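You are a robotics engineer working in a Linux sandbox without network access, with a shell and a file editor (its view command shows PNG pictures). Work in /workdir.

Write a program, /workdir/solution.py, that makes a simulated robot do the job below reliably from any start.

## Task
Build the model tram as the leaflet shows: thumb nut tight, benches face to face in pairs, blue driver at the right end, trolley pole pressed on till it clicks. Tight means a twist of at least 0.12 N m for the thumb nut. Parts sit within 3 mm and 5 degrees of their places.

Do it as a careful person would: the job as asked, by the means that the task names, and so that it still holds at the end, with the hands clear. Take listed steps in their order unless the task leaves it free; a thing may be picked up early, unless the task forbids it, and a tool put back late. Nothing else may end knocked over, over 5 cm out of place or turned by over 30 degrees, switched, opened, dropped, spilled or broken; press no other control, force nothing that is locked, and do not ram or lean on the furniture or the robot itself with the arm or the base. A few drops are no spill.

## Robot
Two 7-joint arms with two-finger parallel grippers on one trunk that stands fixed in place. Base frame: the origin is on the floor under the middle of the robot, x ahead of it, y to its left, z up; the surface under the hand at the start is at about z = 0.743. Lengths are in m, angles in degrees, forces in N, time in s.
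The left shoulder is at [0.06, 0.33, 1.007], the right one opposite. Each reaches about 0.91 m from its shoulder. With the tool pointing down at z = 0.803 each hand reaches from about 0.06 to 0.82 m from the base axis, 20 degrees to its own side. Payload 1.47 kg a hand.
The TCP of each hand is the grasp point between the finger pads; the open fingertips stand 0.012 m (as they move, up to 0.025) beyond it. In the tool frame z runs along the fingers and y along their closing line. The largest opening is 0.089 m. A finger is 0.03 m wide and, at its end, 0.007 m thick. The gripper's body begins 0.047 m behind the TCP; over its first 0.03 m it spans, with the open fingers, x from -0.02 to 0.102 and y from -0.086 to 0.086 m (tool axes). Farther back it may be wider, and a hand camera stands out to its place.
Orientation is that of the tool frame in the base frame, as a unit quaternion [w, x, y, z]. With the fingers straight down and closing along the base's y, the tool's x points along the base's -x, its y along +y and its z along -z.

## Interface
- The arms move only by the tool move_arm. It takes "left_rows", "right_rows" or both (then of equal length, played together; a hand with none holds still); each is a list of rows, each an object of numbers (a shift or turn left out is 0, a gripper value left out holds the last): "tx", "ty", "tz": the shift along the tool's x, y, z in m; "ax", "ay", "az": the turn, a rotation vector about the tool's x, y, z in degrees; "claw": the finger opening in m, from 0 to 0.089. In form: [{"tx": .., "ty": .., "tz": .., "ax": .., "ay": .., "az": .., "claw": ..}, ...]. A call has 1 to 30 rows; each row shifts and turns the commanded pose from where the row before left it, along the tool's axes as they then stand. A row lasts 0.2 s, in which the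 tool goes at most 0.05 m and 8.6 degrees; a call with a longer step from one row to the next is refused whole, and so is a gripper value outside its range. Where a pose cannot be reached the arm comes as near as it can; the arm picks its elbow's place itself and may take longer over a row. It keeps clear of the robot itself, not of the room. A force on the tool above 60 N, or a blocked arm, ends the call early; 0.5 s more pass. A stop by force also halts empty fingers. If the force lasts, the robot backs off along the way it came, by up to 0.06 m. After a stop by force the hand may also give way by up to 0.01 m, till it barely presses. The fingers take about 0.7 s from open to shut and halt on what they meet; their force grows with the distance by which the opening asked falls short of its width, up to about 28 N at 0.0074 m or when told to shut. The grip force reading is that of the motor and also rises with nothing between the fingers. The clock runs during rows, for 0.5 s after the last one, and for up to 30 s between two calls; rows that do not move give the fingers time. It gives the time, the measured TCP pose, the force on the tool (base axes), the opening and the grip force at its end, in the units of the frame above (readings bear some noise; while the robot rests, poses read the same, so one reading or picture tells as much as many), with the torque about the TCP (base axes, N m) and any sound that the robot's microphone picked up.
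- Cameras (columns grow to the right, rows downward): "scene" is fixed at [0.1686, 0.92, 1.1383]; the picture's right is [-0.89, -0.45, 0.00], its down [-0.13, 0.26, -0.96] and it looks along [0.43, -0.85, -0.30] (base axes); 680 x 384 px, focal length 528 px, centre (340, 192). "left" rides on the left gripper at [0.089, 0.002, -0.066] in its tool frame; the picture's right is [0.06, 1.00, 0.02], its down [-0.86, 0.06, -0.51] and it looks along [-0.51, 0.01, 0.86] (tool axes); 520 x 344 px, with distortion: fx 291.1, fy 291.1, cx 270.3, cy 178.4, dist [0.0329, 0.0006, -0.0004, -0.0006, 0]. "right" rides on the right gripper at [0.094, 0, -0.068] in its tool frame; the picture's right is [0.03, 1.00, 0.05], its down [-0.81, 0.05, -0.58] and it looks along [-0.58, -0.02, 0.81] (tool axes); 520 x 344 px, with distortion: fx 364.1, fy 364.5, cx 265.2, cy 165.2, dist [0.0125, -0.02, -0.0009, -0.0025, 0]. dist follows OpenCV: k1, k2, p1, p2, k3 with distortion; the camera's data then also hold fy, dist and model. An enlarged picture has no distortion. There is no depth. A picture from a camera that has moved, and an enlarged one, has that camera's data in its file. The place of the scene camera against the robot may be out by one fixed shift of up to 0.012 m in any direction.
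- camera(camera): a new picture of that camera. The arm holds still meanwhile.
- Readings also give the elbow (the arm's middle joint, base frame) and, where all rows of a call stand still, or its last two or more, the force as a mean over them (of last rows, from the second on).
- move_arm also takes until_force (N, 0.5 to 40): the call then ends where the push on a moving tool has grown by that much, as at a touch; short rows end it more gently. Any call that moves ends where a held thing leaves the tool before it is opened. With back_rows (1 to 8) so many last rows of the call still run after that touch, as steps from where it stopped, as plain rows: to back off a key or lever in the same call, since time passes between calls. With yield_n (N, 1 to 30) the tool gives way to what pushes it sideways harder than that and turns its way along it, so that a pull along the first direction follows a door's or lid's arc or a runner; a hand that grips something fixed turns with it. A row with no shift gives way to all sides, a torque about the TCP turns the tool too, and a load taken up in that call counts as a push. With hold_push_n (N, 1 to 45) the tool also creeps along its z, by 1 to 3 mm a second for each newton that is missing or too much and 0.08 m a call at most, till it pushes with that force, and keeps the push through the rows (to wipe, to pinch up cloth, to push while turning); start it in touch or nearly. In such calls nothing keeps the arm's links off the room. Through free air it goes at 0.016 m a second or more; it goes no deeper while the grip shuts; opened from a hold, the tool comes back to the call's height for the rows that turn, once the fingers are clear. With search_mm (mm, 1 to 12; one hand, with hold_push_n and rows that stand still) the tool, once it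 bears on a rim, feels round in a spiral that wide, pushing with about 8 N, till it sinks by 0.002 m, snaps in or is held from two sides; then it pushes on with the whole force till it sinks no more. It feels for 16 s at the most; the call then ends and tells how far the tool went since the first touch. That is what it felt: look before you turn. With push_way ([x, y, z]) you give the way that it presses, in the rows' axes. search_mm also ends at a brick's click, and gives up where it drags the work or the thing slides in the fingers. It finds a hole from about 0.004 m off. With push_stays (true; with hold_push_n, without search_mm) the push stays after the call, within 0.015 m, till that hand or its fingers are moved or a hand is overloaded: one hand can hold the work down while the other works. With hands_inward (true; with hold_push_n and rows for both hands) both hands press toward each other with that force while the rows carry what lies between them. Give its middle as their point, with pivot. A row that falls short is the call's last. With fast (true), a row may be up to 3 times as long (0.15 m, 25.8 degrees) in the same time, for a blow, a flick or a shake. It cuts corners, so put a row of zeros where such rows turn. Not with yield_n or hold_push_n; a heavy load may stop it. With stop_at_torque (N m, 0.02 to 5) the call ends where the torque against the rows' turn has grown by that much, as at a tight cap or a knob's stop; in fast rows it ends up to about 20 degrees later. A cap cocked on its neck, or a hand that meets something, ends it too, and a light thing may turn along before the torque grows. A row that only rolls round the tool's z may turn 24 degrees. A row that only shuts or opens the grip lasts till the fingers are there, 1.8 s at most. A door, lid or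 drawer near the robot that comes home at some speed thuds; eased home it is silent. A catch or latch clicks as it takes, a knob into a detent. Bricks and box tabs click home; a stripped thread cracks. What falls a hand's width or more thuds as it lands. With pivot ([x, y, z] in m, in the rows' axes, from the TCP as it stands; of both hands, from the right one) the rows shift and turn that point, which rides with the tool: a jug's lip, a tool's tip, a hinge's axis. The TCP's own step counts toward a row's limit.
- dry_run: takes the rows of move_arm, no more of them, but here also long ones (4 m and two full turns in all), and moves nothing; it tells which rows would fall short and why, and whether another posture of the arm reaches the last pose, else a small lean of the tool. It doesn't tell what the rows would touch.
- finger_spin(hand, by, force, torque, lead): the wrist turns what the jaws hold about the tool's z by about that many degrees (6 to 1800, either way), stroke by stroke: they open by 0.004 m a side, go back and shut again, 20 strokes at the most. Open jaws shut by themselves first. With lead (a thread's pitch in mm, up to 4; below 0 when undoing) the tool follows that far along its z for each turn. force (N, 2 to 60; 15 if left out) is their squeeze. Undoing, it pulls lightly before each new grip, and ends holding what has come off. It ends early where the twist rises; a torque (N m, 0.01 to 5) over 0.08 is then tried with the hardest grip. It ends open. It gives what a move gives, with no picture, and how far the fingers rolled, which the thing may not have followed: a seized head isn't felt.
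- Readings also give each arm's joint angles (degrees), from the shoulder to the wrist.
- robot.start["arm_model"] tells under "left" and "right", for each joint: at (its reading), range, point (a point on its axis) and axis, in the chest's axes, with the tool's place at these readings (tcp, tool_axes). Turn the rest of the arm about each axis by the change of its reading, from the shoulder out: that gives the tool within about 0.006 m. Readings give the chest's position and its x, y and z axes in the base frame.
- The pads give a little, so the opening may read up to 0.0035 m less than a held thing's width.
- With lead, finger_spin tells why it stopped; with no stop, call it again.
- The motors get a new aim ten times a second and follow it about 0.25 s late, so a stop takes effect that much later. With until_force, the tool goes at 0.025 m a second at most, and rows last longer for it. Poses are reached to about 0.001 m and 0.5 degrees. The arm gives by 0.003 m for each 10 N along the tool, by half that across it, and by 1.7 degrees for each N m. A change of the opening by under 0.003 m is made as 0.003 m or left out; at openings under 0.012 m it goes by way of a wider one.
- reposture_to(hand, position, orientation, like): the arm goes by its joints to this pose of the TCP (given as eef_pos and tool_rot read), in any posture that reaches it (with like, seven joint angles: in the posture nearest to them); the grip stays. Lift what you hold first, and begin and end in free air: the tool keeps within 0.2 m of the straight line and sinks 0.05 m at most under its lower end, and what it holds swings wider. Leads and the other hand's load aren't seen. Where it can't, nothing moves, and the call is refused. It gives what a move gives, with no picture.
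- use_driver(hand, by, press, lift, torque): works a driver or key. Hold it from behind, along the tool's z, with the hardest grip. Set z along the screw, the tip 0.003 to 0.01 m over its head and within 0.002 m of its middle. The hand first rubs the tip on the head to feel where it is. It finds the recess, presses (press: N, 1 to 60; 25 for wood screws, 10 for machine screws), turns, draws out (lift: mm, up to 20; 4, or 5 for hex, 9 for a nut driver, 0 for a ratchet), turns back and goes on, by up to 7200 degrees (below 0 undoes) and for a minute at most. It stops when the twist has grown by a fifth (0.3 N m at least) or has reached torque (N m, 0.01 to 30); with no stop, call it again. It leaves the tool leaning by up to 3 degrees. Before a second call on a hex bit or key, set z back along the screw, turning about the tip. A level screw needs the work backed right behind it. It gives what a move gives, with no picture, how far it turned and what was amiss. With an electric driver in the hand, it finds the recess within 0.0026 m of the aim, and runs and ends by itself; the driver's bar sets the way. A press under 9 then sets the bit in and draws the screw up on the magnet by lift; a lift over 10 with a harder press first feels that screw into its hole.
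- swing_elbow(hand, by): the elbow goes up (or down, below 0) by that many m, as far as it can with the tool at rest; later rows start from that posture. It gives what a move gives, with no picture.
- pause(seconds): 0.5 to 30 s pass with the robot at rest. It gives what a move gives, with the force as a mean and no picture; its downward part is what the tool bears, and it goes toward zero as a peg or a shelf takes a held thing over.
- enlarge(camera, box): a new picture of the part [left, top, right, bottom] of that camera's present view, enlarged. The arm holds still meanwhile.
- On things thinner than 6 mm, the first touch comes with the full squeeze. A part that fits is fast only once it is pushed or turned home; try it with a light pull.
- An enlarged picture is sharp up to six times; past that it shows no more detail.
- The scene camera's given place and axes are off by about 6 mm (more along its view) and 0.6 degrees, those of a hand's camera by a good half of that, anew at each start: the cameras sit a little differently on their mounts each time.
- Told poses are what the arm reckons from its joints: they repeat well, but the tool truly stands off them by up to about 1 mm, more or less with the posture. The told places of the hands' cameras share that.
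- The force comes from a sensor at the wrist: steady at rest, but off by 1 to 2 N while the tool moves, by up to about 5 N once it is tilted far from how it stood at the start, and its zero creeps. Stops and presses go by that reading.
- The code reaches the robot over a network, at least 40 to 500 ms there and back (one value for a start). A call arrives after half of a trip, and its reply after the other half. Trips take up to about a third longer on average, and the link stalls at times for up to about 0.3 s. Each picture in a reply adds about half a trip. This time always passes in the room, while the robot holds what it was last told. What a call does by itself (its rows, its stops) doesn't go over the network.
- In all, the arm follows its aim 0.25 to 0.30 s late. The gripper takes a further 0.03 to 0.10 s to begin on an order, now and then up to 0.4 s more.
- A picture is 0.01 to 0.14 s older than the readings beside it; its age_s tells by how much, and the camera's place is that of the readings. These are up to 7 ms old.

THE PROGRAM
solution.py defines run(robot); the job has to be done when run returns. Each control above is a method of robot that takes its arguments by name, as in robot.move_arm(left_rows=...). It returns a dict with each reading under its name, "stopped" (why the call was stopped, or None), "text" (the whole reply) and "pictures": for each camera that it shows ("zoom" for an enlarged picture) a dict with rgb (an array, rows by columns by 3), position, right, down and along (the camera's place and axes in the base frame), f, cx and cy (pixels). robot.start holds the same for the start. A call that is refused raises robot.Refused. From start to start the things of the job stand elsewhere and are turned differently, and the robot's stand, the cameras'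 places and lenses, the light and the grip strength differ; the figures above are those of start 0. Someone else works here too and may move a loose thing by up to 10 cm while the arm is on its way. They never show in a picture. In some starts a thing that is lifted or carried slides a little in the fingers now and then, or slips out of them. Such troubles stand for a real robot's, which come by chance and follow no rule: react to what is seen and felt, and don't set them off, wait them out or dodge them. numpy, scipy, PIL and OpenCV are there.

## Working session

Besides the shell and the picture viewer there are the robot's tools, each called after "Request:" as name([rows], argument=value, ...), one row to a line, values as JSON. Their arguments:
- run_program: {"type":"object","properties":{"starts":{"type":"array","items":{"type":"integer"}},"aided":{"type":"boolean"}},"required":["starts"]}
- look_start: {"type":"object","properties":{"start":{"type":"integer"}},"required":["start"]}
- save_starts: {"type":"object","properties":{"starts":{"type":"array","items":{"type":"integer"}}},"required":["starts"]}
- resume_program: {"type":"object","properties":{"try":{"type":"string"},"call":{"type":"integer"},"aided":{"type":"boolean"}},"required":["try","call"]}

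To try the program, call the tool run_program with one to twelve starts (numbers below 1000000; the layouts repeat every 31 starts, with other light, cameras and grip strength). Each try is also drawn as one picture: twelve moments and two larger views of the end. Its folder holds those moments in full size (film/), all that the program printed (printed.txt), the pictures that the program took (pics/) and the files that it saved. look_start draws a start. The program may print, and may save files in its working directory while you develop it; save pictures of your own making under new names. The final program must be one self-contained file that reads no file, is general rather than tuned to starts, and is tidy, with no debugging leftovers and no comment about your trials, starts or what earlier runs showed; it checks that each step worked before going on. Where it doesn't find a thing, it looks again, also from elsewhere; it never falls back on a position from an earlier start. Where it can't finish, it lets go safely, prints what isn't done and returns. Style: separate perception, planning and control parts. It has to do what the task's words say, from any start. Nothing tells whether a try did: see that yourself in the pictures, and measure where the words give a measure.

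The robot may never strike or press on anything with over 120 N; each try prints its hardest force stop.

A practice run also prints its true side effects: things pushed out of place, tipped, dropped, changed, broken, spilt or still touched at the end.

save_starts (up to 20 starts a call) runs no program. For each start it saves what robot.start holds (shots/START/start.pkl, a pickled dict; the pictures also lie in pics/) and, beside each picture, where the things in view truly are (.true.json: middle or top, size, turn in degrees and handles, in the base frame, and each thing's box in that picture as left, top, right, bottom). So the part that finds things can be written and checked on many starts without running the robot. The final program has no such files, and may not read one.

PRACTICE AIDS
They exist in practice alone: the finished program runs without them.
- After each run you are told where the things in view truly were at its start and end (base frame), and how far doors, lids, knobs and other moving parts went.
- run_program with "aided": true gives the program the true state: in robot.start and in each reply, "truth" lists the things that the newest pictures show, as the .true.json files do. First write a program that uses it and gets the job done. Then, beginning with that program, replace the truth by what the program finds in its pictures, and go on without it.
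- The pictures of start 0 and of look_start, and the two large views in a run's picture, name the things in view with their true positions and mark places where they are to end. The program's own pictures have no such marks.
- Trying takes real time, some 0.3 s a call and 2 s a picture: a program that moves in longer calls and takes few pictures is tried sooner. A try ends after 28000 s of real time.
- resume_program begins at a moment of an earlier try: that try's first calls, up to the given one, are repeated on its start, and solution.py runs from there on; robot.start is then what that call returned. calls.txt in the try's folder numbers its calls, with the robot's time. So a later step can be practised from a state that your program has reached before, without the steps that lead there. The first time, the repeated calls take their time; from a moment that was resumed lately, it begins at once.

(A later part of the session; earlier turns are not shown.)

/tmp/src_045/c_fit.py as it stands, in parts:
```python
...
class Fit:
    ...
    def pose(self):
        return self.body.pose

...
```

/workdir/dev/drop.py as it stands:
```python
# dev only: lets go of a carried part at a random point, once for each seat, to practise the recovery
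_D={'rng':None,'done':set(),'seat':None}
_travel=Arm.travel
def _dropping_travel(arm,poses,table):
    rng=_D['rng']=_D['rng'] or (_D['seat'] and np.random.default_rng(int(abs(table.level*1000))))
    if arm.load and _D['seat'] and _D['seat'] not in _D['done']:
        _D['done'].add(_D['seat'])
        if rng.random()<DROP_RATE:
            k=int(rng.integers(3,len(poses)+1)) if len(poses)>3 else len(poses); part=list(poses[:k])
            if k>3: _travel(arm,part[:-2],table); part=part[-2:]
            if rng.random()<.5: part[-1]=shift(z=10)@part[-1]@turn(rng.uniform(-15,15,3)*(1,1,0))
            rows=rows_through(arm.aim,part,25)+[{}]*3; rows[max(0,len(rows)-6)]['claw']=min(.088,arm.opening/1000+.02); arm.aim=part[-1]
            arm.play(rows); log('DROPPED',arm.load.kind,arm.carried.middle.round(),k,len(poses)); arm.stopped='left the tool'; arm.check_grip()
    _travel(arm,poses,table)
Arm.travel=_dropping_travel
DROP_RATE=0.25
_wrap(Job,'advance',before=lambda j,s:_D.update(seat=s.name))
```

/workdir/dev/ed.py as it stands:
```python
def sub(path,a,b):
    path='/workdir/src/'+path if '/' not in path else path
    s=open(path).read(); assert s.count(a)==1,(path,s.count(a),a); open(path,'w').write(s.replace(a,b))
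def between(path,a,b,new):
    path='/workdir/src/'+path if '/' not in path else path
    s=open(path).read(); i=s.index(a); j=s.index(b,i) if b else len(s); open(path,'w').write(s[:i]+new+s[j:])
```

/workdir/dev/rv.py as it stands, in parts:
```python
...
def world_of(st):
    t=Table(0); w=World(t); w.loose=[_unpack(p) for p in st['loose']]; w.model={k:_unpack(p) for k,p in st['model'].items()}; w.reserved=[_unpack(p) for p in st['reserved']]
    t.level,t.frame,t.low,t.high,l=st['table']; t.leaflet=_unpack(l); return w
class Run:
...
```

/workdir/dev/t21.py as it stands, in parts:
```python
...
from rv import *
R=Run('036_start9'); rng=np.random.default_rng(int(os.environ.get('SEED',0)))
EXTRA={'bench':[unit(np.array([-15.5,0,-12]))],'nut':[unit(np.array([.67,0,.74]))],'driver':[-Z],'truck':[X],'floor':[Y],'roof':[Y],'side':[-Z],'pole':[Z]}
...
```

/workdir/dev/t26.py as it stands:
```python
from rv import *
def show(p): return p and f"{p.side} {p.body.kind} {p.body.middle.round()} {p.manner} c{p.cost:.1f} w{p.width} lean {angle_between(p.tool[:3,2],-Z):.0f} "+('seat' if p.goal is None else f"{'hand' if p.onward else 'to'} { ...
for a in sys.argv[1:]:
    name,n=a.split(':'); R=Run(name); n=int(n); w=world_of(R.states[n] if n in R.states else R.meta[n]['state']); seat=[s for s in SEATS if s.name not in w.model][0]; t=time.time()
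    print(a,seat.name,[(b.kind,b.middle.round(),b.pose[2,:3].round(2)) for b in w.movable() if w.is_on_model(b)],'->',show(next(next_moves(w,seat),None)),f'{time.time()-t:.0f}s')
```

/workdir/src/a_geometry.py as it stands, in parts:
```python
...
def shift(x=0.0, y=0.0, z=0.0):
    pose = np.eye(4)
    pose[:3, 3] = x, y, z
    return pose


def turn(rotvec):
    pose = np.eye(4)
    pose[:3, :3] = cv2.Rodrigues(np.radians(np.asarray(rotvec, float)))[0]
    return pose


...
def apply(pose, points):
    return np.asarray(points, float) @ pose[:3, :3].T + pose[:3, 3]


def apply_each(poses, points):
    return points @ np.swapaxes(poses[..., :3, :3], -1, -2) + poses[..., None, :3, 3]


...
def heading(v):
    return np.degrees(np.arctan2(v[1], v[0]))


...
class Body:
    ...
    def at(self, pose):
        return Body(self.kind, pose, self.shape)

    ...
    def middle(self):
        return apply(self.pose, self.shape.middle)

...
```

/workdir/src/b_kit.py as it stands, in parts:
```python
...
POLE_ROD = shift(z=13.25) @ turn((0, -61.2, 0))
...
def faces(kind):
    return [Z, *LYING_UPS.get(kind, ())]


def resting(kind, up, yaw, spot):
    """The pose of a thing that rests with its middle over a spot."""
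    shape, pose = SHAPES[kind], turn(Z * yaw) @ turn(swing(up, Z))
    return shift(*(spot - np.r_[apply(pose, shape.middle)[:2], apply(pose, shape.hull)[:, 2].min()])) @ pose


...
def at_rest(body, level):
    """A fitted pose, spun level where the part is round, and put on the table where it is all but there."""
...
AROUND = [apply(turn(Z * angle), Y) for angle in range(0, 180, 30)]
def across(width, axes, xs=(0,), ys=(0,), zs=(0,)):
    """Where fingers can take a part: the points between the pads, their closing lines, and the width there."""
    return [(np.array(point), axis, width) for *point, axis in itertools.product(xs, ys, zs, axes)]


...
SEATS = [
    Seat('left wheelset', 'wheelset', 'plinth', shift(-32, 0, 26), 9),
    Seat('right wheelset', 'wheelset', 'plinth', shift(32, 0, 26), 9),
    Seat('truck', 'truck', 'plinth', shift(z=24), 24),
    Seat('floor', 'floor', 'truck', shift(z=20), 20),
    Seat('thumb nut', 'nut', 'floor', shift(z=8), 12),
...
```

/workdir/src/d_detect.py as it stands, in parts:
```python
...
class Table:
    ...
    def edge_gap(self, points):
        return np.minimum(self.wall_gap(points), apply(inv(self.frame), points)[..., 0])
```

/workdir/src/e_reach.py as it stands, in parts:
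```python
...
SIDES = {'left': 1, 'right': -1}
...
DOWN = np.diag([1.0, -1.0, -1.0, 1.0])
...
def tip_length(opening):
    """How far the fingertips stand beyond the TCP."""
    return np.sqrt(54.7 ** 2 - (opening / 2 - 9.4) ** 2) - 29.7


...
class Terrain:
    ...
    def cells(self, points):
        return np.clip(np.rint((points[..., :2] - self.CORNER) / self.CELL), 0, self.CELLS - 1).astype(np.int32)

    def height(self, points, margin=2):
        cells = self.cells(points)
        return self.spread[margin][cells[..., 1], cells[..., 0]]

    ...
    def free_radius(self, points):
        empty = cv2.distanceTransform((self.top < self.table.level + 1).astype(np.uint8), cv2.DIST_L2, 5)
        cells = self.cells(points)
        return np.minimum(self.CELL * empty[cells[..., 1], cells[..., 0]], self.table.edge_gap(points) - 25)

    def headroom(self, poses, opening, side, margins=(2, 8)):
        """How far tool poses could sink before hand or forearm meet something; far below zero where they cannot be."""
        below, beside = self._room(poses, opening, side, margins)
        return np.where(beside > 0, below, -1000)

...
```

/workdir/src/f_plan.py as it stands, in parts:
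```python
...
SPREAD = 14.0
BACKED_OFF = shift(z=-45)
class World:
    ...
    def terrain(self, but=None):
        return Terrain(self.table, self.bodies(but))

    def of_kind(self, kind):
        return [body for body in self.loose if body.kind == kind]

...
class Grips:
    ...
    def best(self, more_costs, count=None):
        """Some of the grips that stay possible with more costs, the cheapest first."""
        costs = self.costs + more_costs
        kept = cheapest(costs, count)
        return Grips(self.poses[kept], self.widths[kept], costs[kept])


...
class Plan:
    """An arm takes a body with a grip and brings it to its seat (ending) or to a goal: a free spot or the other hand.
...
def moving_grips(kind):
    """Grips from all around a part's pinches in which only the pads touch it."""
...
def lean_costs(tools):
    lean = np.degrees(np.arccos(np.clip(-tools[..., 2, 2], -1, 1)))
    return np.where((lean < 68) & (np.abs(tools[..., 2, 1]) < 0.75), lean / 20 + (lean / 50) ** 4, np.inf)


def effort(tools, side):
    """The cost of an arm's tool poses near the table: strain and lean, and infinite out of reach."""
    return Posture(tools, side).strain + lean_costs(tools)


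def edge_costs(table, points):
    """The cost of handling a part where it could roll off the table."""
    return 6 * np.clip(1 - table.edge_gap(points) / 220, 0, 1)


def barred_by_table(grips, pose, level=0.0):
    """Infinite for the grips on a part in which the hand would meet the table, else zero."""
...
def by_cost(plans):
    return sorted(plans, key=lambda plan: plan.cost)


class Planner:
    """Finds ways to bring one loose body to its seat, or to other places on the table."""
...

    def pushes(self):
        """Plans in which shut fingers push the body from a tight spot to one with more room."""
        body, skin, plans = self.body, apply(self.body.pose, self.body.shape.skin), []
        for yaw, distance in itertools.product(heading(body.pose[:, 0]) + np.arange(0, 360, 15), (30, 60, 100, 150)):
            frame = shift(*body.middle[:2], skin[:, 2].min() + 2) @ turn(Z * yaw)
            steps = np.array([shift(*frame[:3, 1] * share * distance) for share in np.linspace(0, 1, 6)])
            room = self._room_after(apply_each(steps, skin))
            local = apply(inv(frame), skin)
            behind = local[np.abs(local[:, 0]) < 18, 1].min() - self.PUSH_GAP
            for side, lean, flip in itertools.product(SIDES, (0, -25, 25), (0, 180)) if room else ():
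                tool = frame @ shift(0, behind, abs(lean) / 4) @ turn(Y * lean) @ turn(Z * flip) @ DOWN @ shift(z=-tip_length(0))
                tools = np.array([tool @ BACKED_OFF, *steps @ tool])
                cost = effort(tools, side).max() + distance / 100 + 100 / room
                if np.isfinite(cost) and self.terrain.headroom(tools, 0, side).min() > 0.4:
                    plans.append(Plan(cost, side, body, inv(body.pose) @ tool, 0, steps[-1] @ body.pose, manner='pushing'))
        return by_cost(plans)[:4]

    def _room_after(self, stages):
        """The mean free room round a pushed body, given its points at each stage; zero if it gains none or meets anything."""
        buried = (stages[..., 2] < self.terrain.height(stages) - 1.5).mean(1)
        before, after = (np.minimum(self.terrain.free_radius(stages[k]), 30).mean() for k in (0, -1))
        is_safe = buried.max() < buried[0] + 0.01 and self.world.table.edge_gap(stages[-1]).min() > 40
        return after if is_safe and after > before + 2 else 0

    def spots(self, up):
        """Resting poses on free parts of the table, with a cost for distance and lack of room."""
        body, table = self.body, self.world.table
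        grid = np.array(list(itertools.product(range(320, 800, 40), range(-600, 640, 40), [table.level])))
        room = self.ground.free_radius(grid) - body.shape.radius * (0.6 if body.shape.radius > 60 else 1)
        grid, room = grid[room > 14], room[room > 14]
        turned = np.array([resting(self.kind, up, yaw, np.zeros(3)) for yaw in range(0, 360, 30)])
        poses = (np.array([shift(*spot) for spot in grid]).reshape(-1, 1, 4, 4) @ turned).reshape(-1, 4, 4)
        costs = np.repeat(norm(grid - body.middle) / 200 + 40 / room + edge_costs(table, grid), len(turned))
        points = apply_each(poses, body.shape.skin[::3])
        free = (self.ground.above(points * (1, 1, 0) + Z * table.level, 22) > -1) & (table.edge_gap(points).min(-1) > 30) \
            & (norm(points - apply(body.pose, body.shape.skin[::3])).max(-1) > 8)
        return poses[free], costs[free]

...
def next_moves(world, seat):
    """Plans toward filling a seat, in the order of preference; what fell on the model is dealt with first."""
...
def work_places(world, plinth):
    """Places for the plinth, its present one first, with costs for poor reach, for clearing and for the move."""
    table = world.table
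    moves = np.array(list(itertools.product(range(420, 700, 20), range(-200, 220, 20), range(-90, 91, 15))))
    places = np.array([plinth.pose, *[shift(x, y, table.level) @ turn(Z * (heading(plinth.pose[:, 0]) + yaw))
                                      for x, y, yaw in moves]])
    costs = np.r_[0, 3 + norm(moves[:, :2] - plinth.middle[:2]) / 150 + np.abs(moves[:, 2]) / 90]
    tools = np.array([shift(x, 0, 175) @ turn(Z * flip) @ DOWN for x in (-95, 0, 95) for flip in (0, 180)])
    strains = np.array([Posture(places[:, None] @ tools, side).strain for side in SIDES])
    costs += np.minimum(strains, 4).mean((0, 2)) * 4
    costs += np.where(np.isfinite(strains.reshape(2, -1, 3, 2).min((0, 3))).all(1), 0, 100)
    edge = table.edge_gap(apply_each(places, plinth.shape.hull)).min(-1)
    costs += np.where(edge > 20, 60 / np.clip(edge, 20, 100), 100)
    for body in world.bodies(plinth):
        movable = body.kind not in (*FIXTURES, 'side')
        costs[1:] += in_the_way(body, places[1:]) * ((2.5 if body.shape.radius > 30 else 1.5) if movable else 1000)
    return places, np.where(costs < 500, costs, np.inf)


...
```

```bash
cd /workdir/dev; python3 t26.py 045_start21:1155 045_start21:1480 045_start23:1506 045_start23:1763 045_start23:1996 045_start30:411; cat > t32.py <<'E'
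# random drops close to the model: which kind of plan comes first? t32.py kinds
from rv import *
import collections
R=Run(os.environ.get('RUN','036_start9')); rng=np.random.default_rng(int(os.environ.get('SEED',0)))
for kind in sys.argv[1:]:
    seat=[s for s in SEATS if s.kind==kind][-1]; st=[s for n,s in sorted(R.states.items()) if len(s['model'])==SEATS.index(seat)+1][0]; C=collections.Counter(); bad=[]; t=time.time()
    while sum(C.values())<int(os.environ.get('N',10)):
        W=world_of(st); b=W.of_kind(kind)[0]; T=W.terrain(b); P=W.model['plinth'].pose
        for _ in range(2000):
            up=faces(kind)[rng.integers(len(faces(kind)))]; b.pose=P@resting(kind,up,rng.uniform(0,360) if rng.random()<.5 else rng.normal(0,5)+90*rng.integers(4),np.r_[rng.uniform(-1,1,2)*(170+b.shape.radius,95+b.shape.radius),0])
            pts=apply(b.pose,b.shape.skin); h=T.height(pts)-W.table.level
            if 11<h.min() and h.max()<16: b.pose=shift(z=h.max())@b.pose; break
            if h.max()<1 and T.free_radius(pts).min()<8: break
        b.pose=at_rest(b,W.table.level); p=next(next_moves(W,seat),None); c='NONE' if not p else 'other' if p.body is not b else p.manner; C[c]+=1
        if c=='NONE': bad.append((apply(inv(P),b.middle).round().tolist(),up.round(1).tolist(),round(heading((inv(P)@b.pose)[:,0]))))
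    print(kind,dict(C),bad,f'{time.time()-t:.0f}s',flush=True)
E
(python3 t32.py wheelset truck floor nut bench driver > /tmp/a.txt 2>&1 &); timeout 560 python3 t32.py side cab roof box pole; cat /tmp/a.txt
```

```text
045_start21:1155 trolley pole [] -> right pole [ 761. -388.  750.] exact c18.9 w24.0 lean 5 to [ 743. -390.  760.] [-0.5  0.  -0.9] 7s
045_start21:1480 trolley pole [] -> right pole [ 765. -382.  750.] exact c20.6 w24.0 lean 10 to [ 743. -330.  760.] [-0.5  0.  -0.9] 3s
045_start23:1506 trolley pole [] -> right pole [ 703. -233.  753.] rough c4.4 w2.0 lean 0 seat 2s
045_start23:1763 trolley pole [] -> right pole [ 706. -217.  753.] exact c12.6 w2.3 lean 4 hand [721. -28. 839.] [-1.   0.2  0.1] 2s
045_start23:1996 trolley pole [] -> right pole [ 714. -209.  753.] exact c17.0 w24.0 lean 6 to [ 690. -217.  764.] [-0.5  0.  -0.9] 3s
045_start30:411 floor [] -> None 5s
side {'exact': 10} [] 16s
cab {'exact': 10} [] 18s
roof {'exact': 10} [] 35s
box {'exact': 9, 'NONE': 1} [([16.0, 49.0, 19.0], [-0.0, -0.0, -1.0], 74)] 58s
pole {'exact': 10} [] 24s
wheelset {'exact': 8, 'other': 2} [] 19s
truck {'exact': 10} [] 16s
floor {'exact': 10} [] 29s
```

```bash
cd /workdir/dev; cat /tmp/a.txt; cat > /tmp/e.py <<'E'
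from ed import *
between('b_kit.py',"    'pole': [(apply(POLE_ROD, point)","}\n","""    'pole': [(apply(POLE_ROD, Z * along), (POLE_ROD @ turn(Z * roll))[:3, 1], 2.3)
             for along in (28, 40, 47) for roll in (-55, -25, -8, 0, 8, 25, 55, 90)] + across(24, AROUND, zs=[7]),
""")
E
python3 - < /tmp/e.py; python3 t26.py 045_start21:1155 045_start21:1480 045_start23:1506 045_start23:1763 045_start23:1996; cat > /tmp/t.py <<'E'
from rv import *
R=Run('045_start30'); w=world_of(R.meta[411]['state']); b=w.of_kind('floor')[0]; P=Planner(w,b)
T=P.terrain; im=np.clip((T.top-w.table.level)*6+40*(T.top>w.table.level+1),0,255).astype(np.uint8); im=cv2.cvtColor(im,cv2.COLOR_GRAY2RGB)
for c in T.cells(apply(b.pose,b.shape.skin)): im[c[1],c[0]]=(0,0,255)
g=np.stack(np.meshgrid(np.arange(700)*2.,np.arange(1000)*2.-1000,[0]),-1)[:,:,0]; im[w.table.edge_gap(g)<0]=(60,0,0)
cv2.imwrite('v/a.png',cv2.resize(im[350:650,150:450],None,fx=2,fy=2,interpolation=0))
skin=apply(b.pose,b.shape.skin)
for yaw in range(0,360,45):
  for d in (60,150):
    f=turn(Z*(heading(b.pose[:,0])+yaw)); st=apply_each(np.array([shift(*f[:3,1]*s*d) for s in np.linspace(0,1,6)]),skin)
    print(yaw,d,(st[...,2]<T.height(st)-1.5).mean(1).max().round(2),[np.minimum(T.free_radius(st[k]),30).mean().round(1) for k in (0,-1)],w.table.edge_gap(st[-1]).min().round())
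E
python3 - < /tmp/t.py
```

```text
wheelset {'exact': 8, 'other': 2} [] 19s
truck {'exact': 10} [] 16s
floor {'exact': 10} [] 29s
nut {'rough': 3, 'exact': 7} [] 92s
045_start21:1155 trolley pole [] -> right pole [ 761. -388.  750.] exact c17.3 w2.3 lean 5 hand [ 601. -226.  901.] [-0.8  0.1  0.6] 9s
045_start21:1480 trolley pole [] -> right pole [ 765. -382.  750.] exact c16.4 w2.3 lean 4 hand [ 599. -226.  901.] [-0.8 -0.1  0.6] 2s
045_start23:1506 trolley pole [] -> right pole [ 703. -233.  753.] rough c4.4 w2.0 lean 0 seat 2s
045_start23:1763 trolley pole [] -> right pole [ 706. -217.  753.] exact c12.6 w2.3 lean 4 hand [721. -28. 839.] [-1.   0.2  0.1] 2s
045_start23:1996 trolley pole [] -> right pole [ 714. -209.  753.] exact c14.5 w2.3 lean 4 hand [721. -28. 839.] [-1.   0.2  0.1] 2s
0 60 0.04 [np.float64(20.1), np.float64(-14.1)] -35.0
0 150 0.04 [np.float64(20.1), np.float64(-103.2)] -124.0
45 60 0.04 [np.float64(20.1), np.float64(6.2)] -12.0
45 150 0.04 [np.float64(20.1), np.float64(-45.4)] -66.0
90 60 0.05 [np.float64(20.1), np.float64(19.1)] 33.0
90 150 0.12 [np.float64(20.1), np.float64(17.4)] 45.0
135 60 0.47 [np.float64(20.1), np.float64(9.9)] 72.0
135 150 0.62 [np.float64(20.1), np.float64(8.8)] 144.0
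180 60 0.81 [np.float64(20.1), np.float64(1.5)] 84.0
180 150 1.0 [np.float64(20.1), np.float64(10.4)] 173.0
225 60 0.59 [np.float64(20.1), np.float64(7.1)] 61.0
225 150 0.8 [np.float64(20.1), np.float64(5.8)] 115.0
270 60 0.0 [np.float64(20.1), np.float64(17.6)] 17.0
270 150 0.0 [np.float64(20.1), np.float64(14.3)] 4.0
315 60 0.02 [np.float64(20.1), np.float64(-2.8)] -23.0
315 150 0.04 [np.float64(20.1), np.float64(-73.9)] -95.0
```

View /workdir/dev/v/a.png

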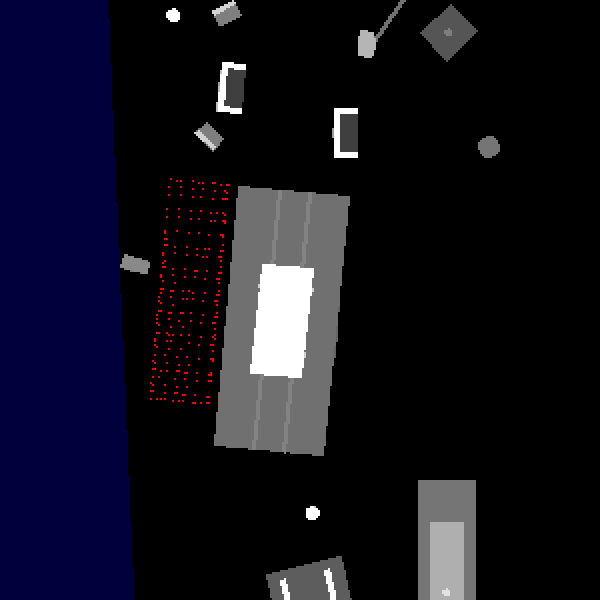

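```bash
cd /workdir/dev; cat > /tmp/e.py <<'E'
from ed import *
between('f_plan.py',"    def pushes(self):","    def spots(self, up):",'''    def pushes(self):
        """Plans in which shut fingers push the body from a tight spot to one where it can be gripped."""
        body, skin, plans = self.body, apply(self.body.pose, self.body.shape.skin), []
        for yaw, distance in itertools.product(heading(body.pose[:, 0]) + np.arange(0, 360, 15), (25, 50, 75, 100, 140)):
            frame = shift(*body.middle[:2], skin[:, 2].min() + 2.5) @ turn(Z * yaw)
            steps = np.array([shift(*frame[:3, 1] * share * distance) for share in np.linspace(0, 1, 8)])
            local, goal, ways = apply(inv(frame), skin), body.at(steps[-1] @ body.pose), []
            behind = local[np.abs(local[:, 0]) < 18, 1].min() - self.PUSH_GAP
            for side, lean, flip in itertools.product(SIDES, range(-50, 51, 25), (0, 180)) if self._slides(skin, steps) else ():
                tool = frame @ shift(0, behind, abs(lean) / 4) @ turn(Y * lean) @ turn(Z * flip) @ DOWN @ shift(z=-tip_length(0))
                tools = np.array([tool @ BACKED_OFF, *steps @ tool])
                cost = effort(tools, side).max() + distance / 100 + edge_costs(self.world.table, goal.middle)
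                if np.isfinite(cost) and self.terrain.headroom(tools, 0, side).min() > 0.4:
                    ways.append(Plan(cost, side, body, inv(body.pose) @ tool, 0, goal.pose, manner='pushing'))
            plans += by_cost(ways)[:1]
        return itertools.islice((plan for plan in by_cost(plans) if self._is_open(plan.goal)), 3)

    def _slides(self, skin, steps):
        """Whether a body's points stay on the table and meet nothing new through some shifts."""
        stages = apply_each(steps, skin)
        buried, gaps = (stages[..., 2] < self.terrain.height(stages) - 1.5).mean(1), self.world.table.edge_gap(stages[-1])
        return buried.max() < buried[0] + 0.01 and gaps.min() > 0 and gaps.mean() > 30

    def _is_open(self, pose):
        """Whether, with the body at a pose, some grip has room to spare."""
        grips = moving_grips(self.kind)
        grips = grips.best(lean_costs(pose @ grips.poses) + barred_by_table(grips, pose, self.world.table.level - 0.2), 300)
        return any((self.terrain.headroom(pose @ grips.poses[grips.widths == width], width + SPREAD, side, (8, 22)) > 0.4).any()
                   for width in np.unique(grips.widths) for side in SIDES)

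''')
sub('f_plan.py',"60 / np.clip(edge, 20, 100), 100)","60 / np.clip(edge, 20, 100) - edge / 80, 100)")
E
python3 - < /tmp/e.py; python3 t26.py 045_start30:411; cat /tmp/a.txt; sed -n 1,40p t10.py
```

```text
045_start30:411 floor [] -> left floor [488.  -9. 741.] pushing c6.8 w0 lean 25 to [479.  90. 737.] [-0.  0.  1.] 4s
wheelset {'exact': 8, 'other': 2} [] 19s
truck {'exact': 10} [] 16s
floor {'exact': 10} [] 29s
nut {'rough': 3, 'exact': 7} [] 92s
bench {'exact': 8, 'rough': 1, 'other': 1} [] 39s
# planner over all layouts (truth only: no nut, pole, fixtures)
from t5 import *
def fake_world(s):
    B=true_bodies(s); z=[b for b in B if b.kind=='floor'][0].pose[2,3]
    T=Table(z); T.frame=shift(min(b.hull[:,0].min() for b in B)-30); T.low=np.array([0,min(-640,min(b.hull[:,1].min() for b in B)-70)]); T.high=np.array([760,max(640,max(b.hull[:,1].max() for b in B)+70)])
    for b in B: b.pose[2,3]=z-b.shape.low[2]+(4 if b.kind=='side' else 0)
    W=World(T); W.loose=B; S=W.of_kind('side'); P=S[0].pose.copy(); P[:3,3]=(S[0].pose[:3,3]+S[1].pose[:3,3])/2-4*Z; B.append(Body('rack',P))
    return W
if __name__=='__main__':
  for s in map(int,sys.argv[1:]):
    t=time.time(); W=fake_world(s); pl=W.of_kind('plinth')[0]; out=[]
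    places,costs=work_places(W,pl); k=costs.argmin()
    out.append(f'plinth {pl.middle[:2].round()} c{costs[0]:.1f}')
    if k:
        way=[b for b in W.loose if b is not pl and in_the_way(b,places[k:k+1])[0]]
        out.append(f'-> {places[k][:2,3]} c{costs[k]:.1f} clear {[b.kind for b in way]}')
        W.reserved=[Body('stray',places[k],Shape([block(300,150,(0,5),'wood')]))]
        for b in way:
            P=Planner(W,b); m=P.moves(*P.spots(Z))
            if m: b.pose=m[0].goal
            else: out.append('CANNOT CLEAR')
        m=Planner(W,pl).moves(places[k:k+1],np.zeros(1)); out.append(f'move {m[0].cost:.1f}' if m else 'NO MOVE'); pl.pose=places[k]; W.reserved=[]
    W.loose.remove(pl); W.model['plinth']=pl
    for seat in SEATS:
        txt=''
        for it in range(3):
            ps=[p for b in W.of_kind(seat.kind) for p in Planner(W,b).direct(seat)] or [p for b in W.of_kind(seat.kind) for p in itertools.islice(Planner(W,b).plans(seat),1)]
            if not ps:
                if W.of_kind(seat.kind): txt+='NONE'
                break
            p=min(ps,key=lambda p:p.cost); txt+=p.side[0].upper()+f'{p.cost:.0f}'
            if p.goal is None or p.onward: W.loose.remove(p.body); txt+='H' if p.onward else ''; break
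            txt+=f'(lean{angle_between((p.body.pose@p.grip)[:3,2],-Z):.0f})>'; p.body.pose=p.goal
        if '>' in txt or 'NONE' in txt or 'H' in txt: out.append(seat.kind+':'+txt)
        W.model[seat.name]=Body(seat.kind,W.place_of(seat))
    print(s,f'{time.time()-t:.0f}s',' '.join(out),flush=True)
```

```bash
cd /workdir/dev; cat > /tmp/e.py <<'E'
from ed import *
sub('f_plan.py',"60 / np.clip(edge, 20, 100) - edge / 80, 100)","np.interp(edge, (20, 60, 180), (4, 2, 0)), 100)")
E
python3 - < /tmp/e.py; cat /tmp/a.txt | tail -1; cd ..; python3 dev/build.py dev/log.py dev/drop.py; python3 -m pyflakes solution.py 2>&1 | head; cp -r src /tmp/src_046
```

```text
driver {'exact': 10} [] 10s
3103 lines
python3.13: No module named pyflakes
```

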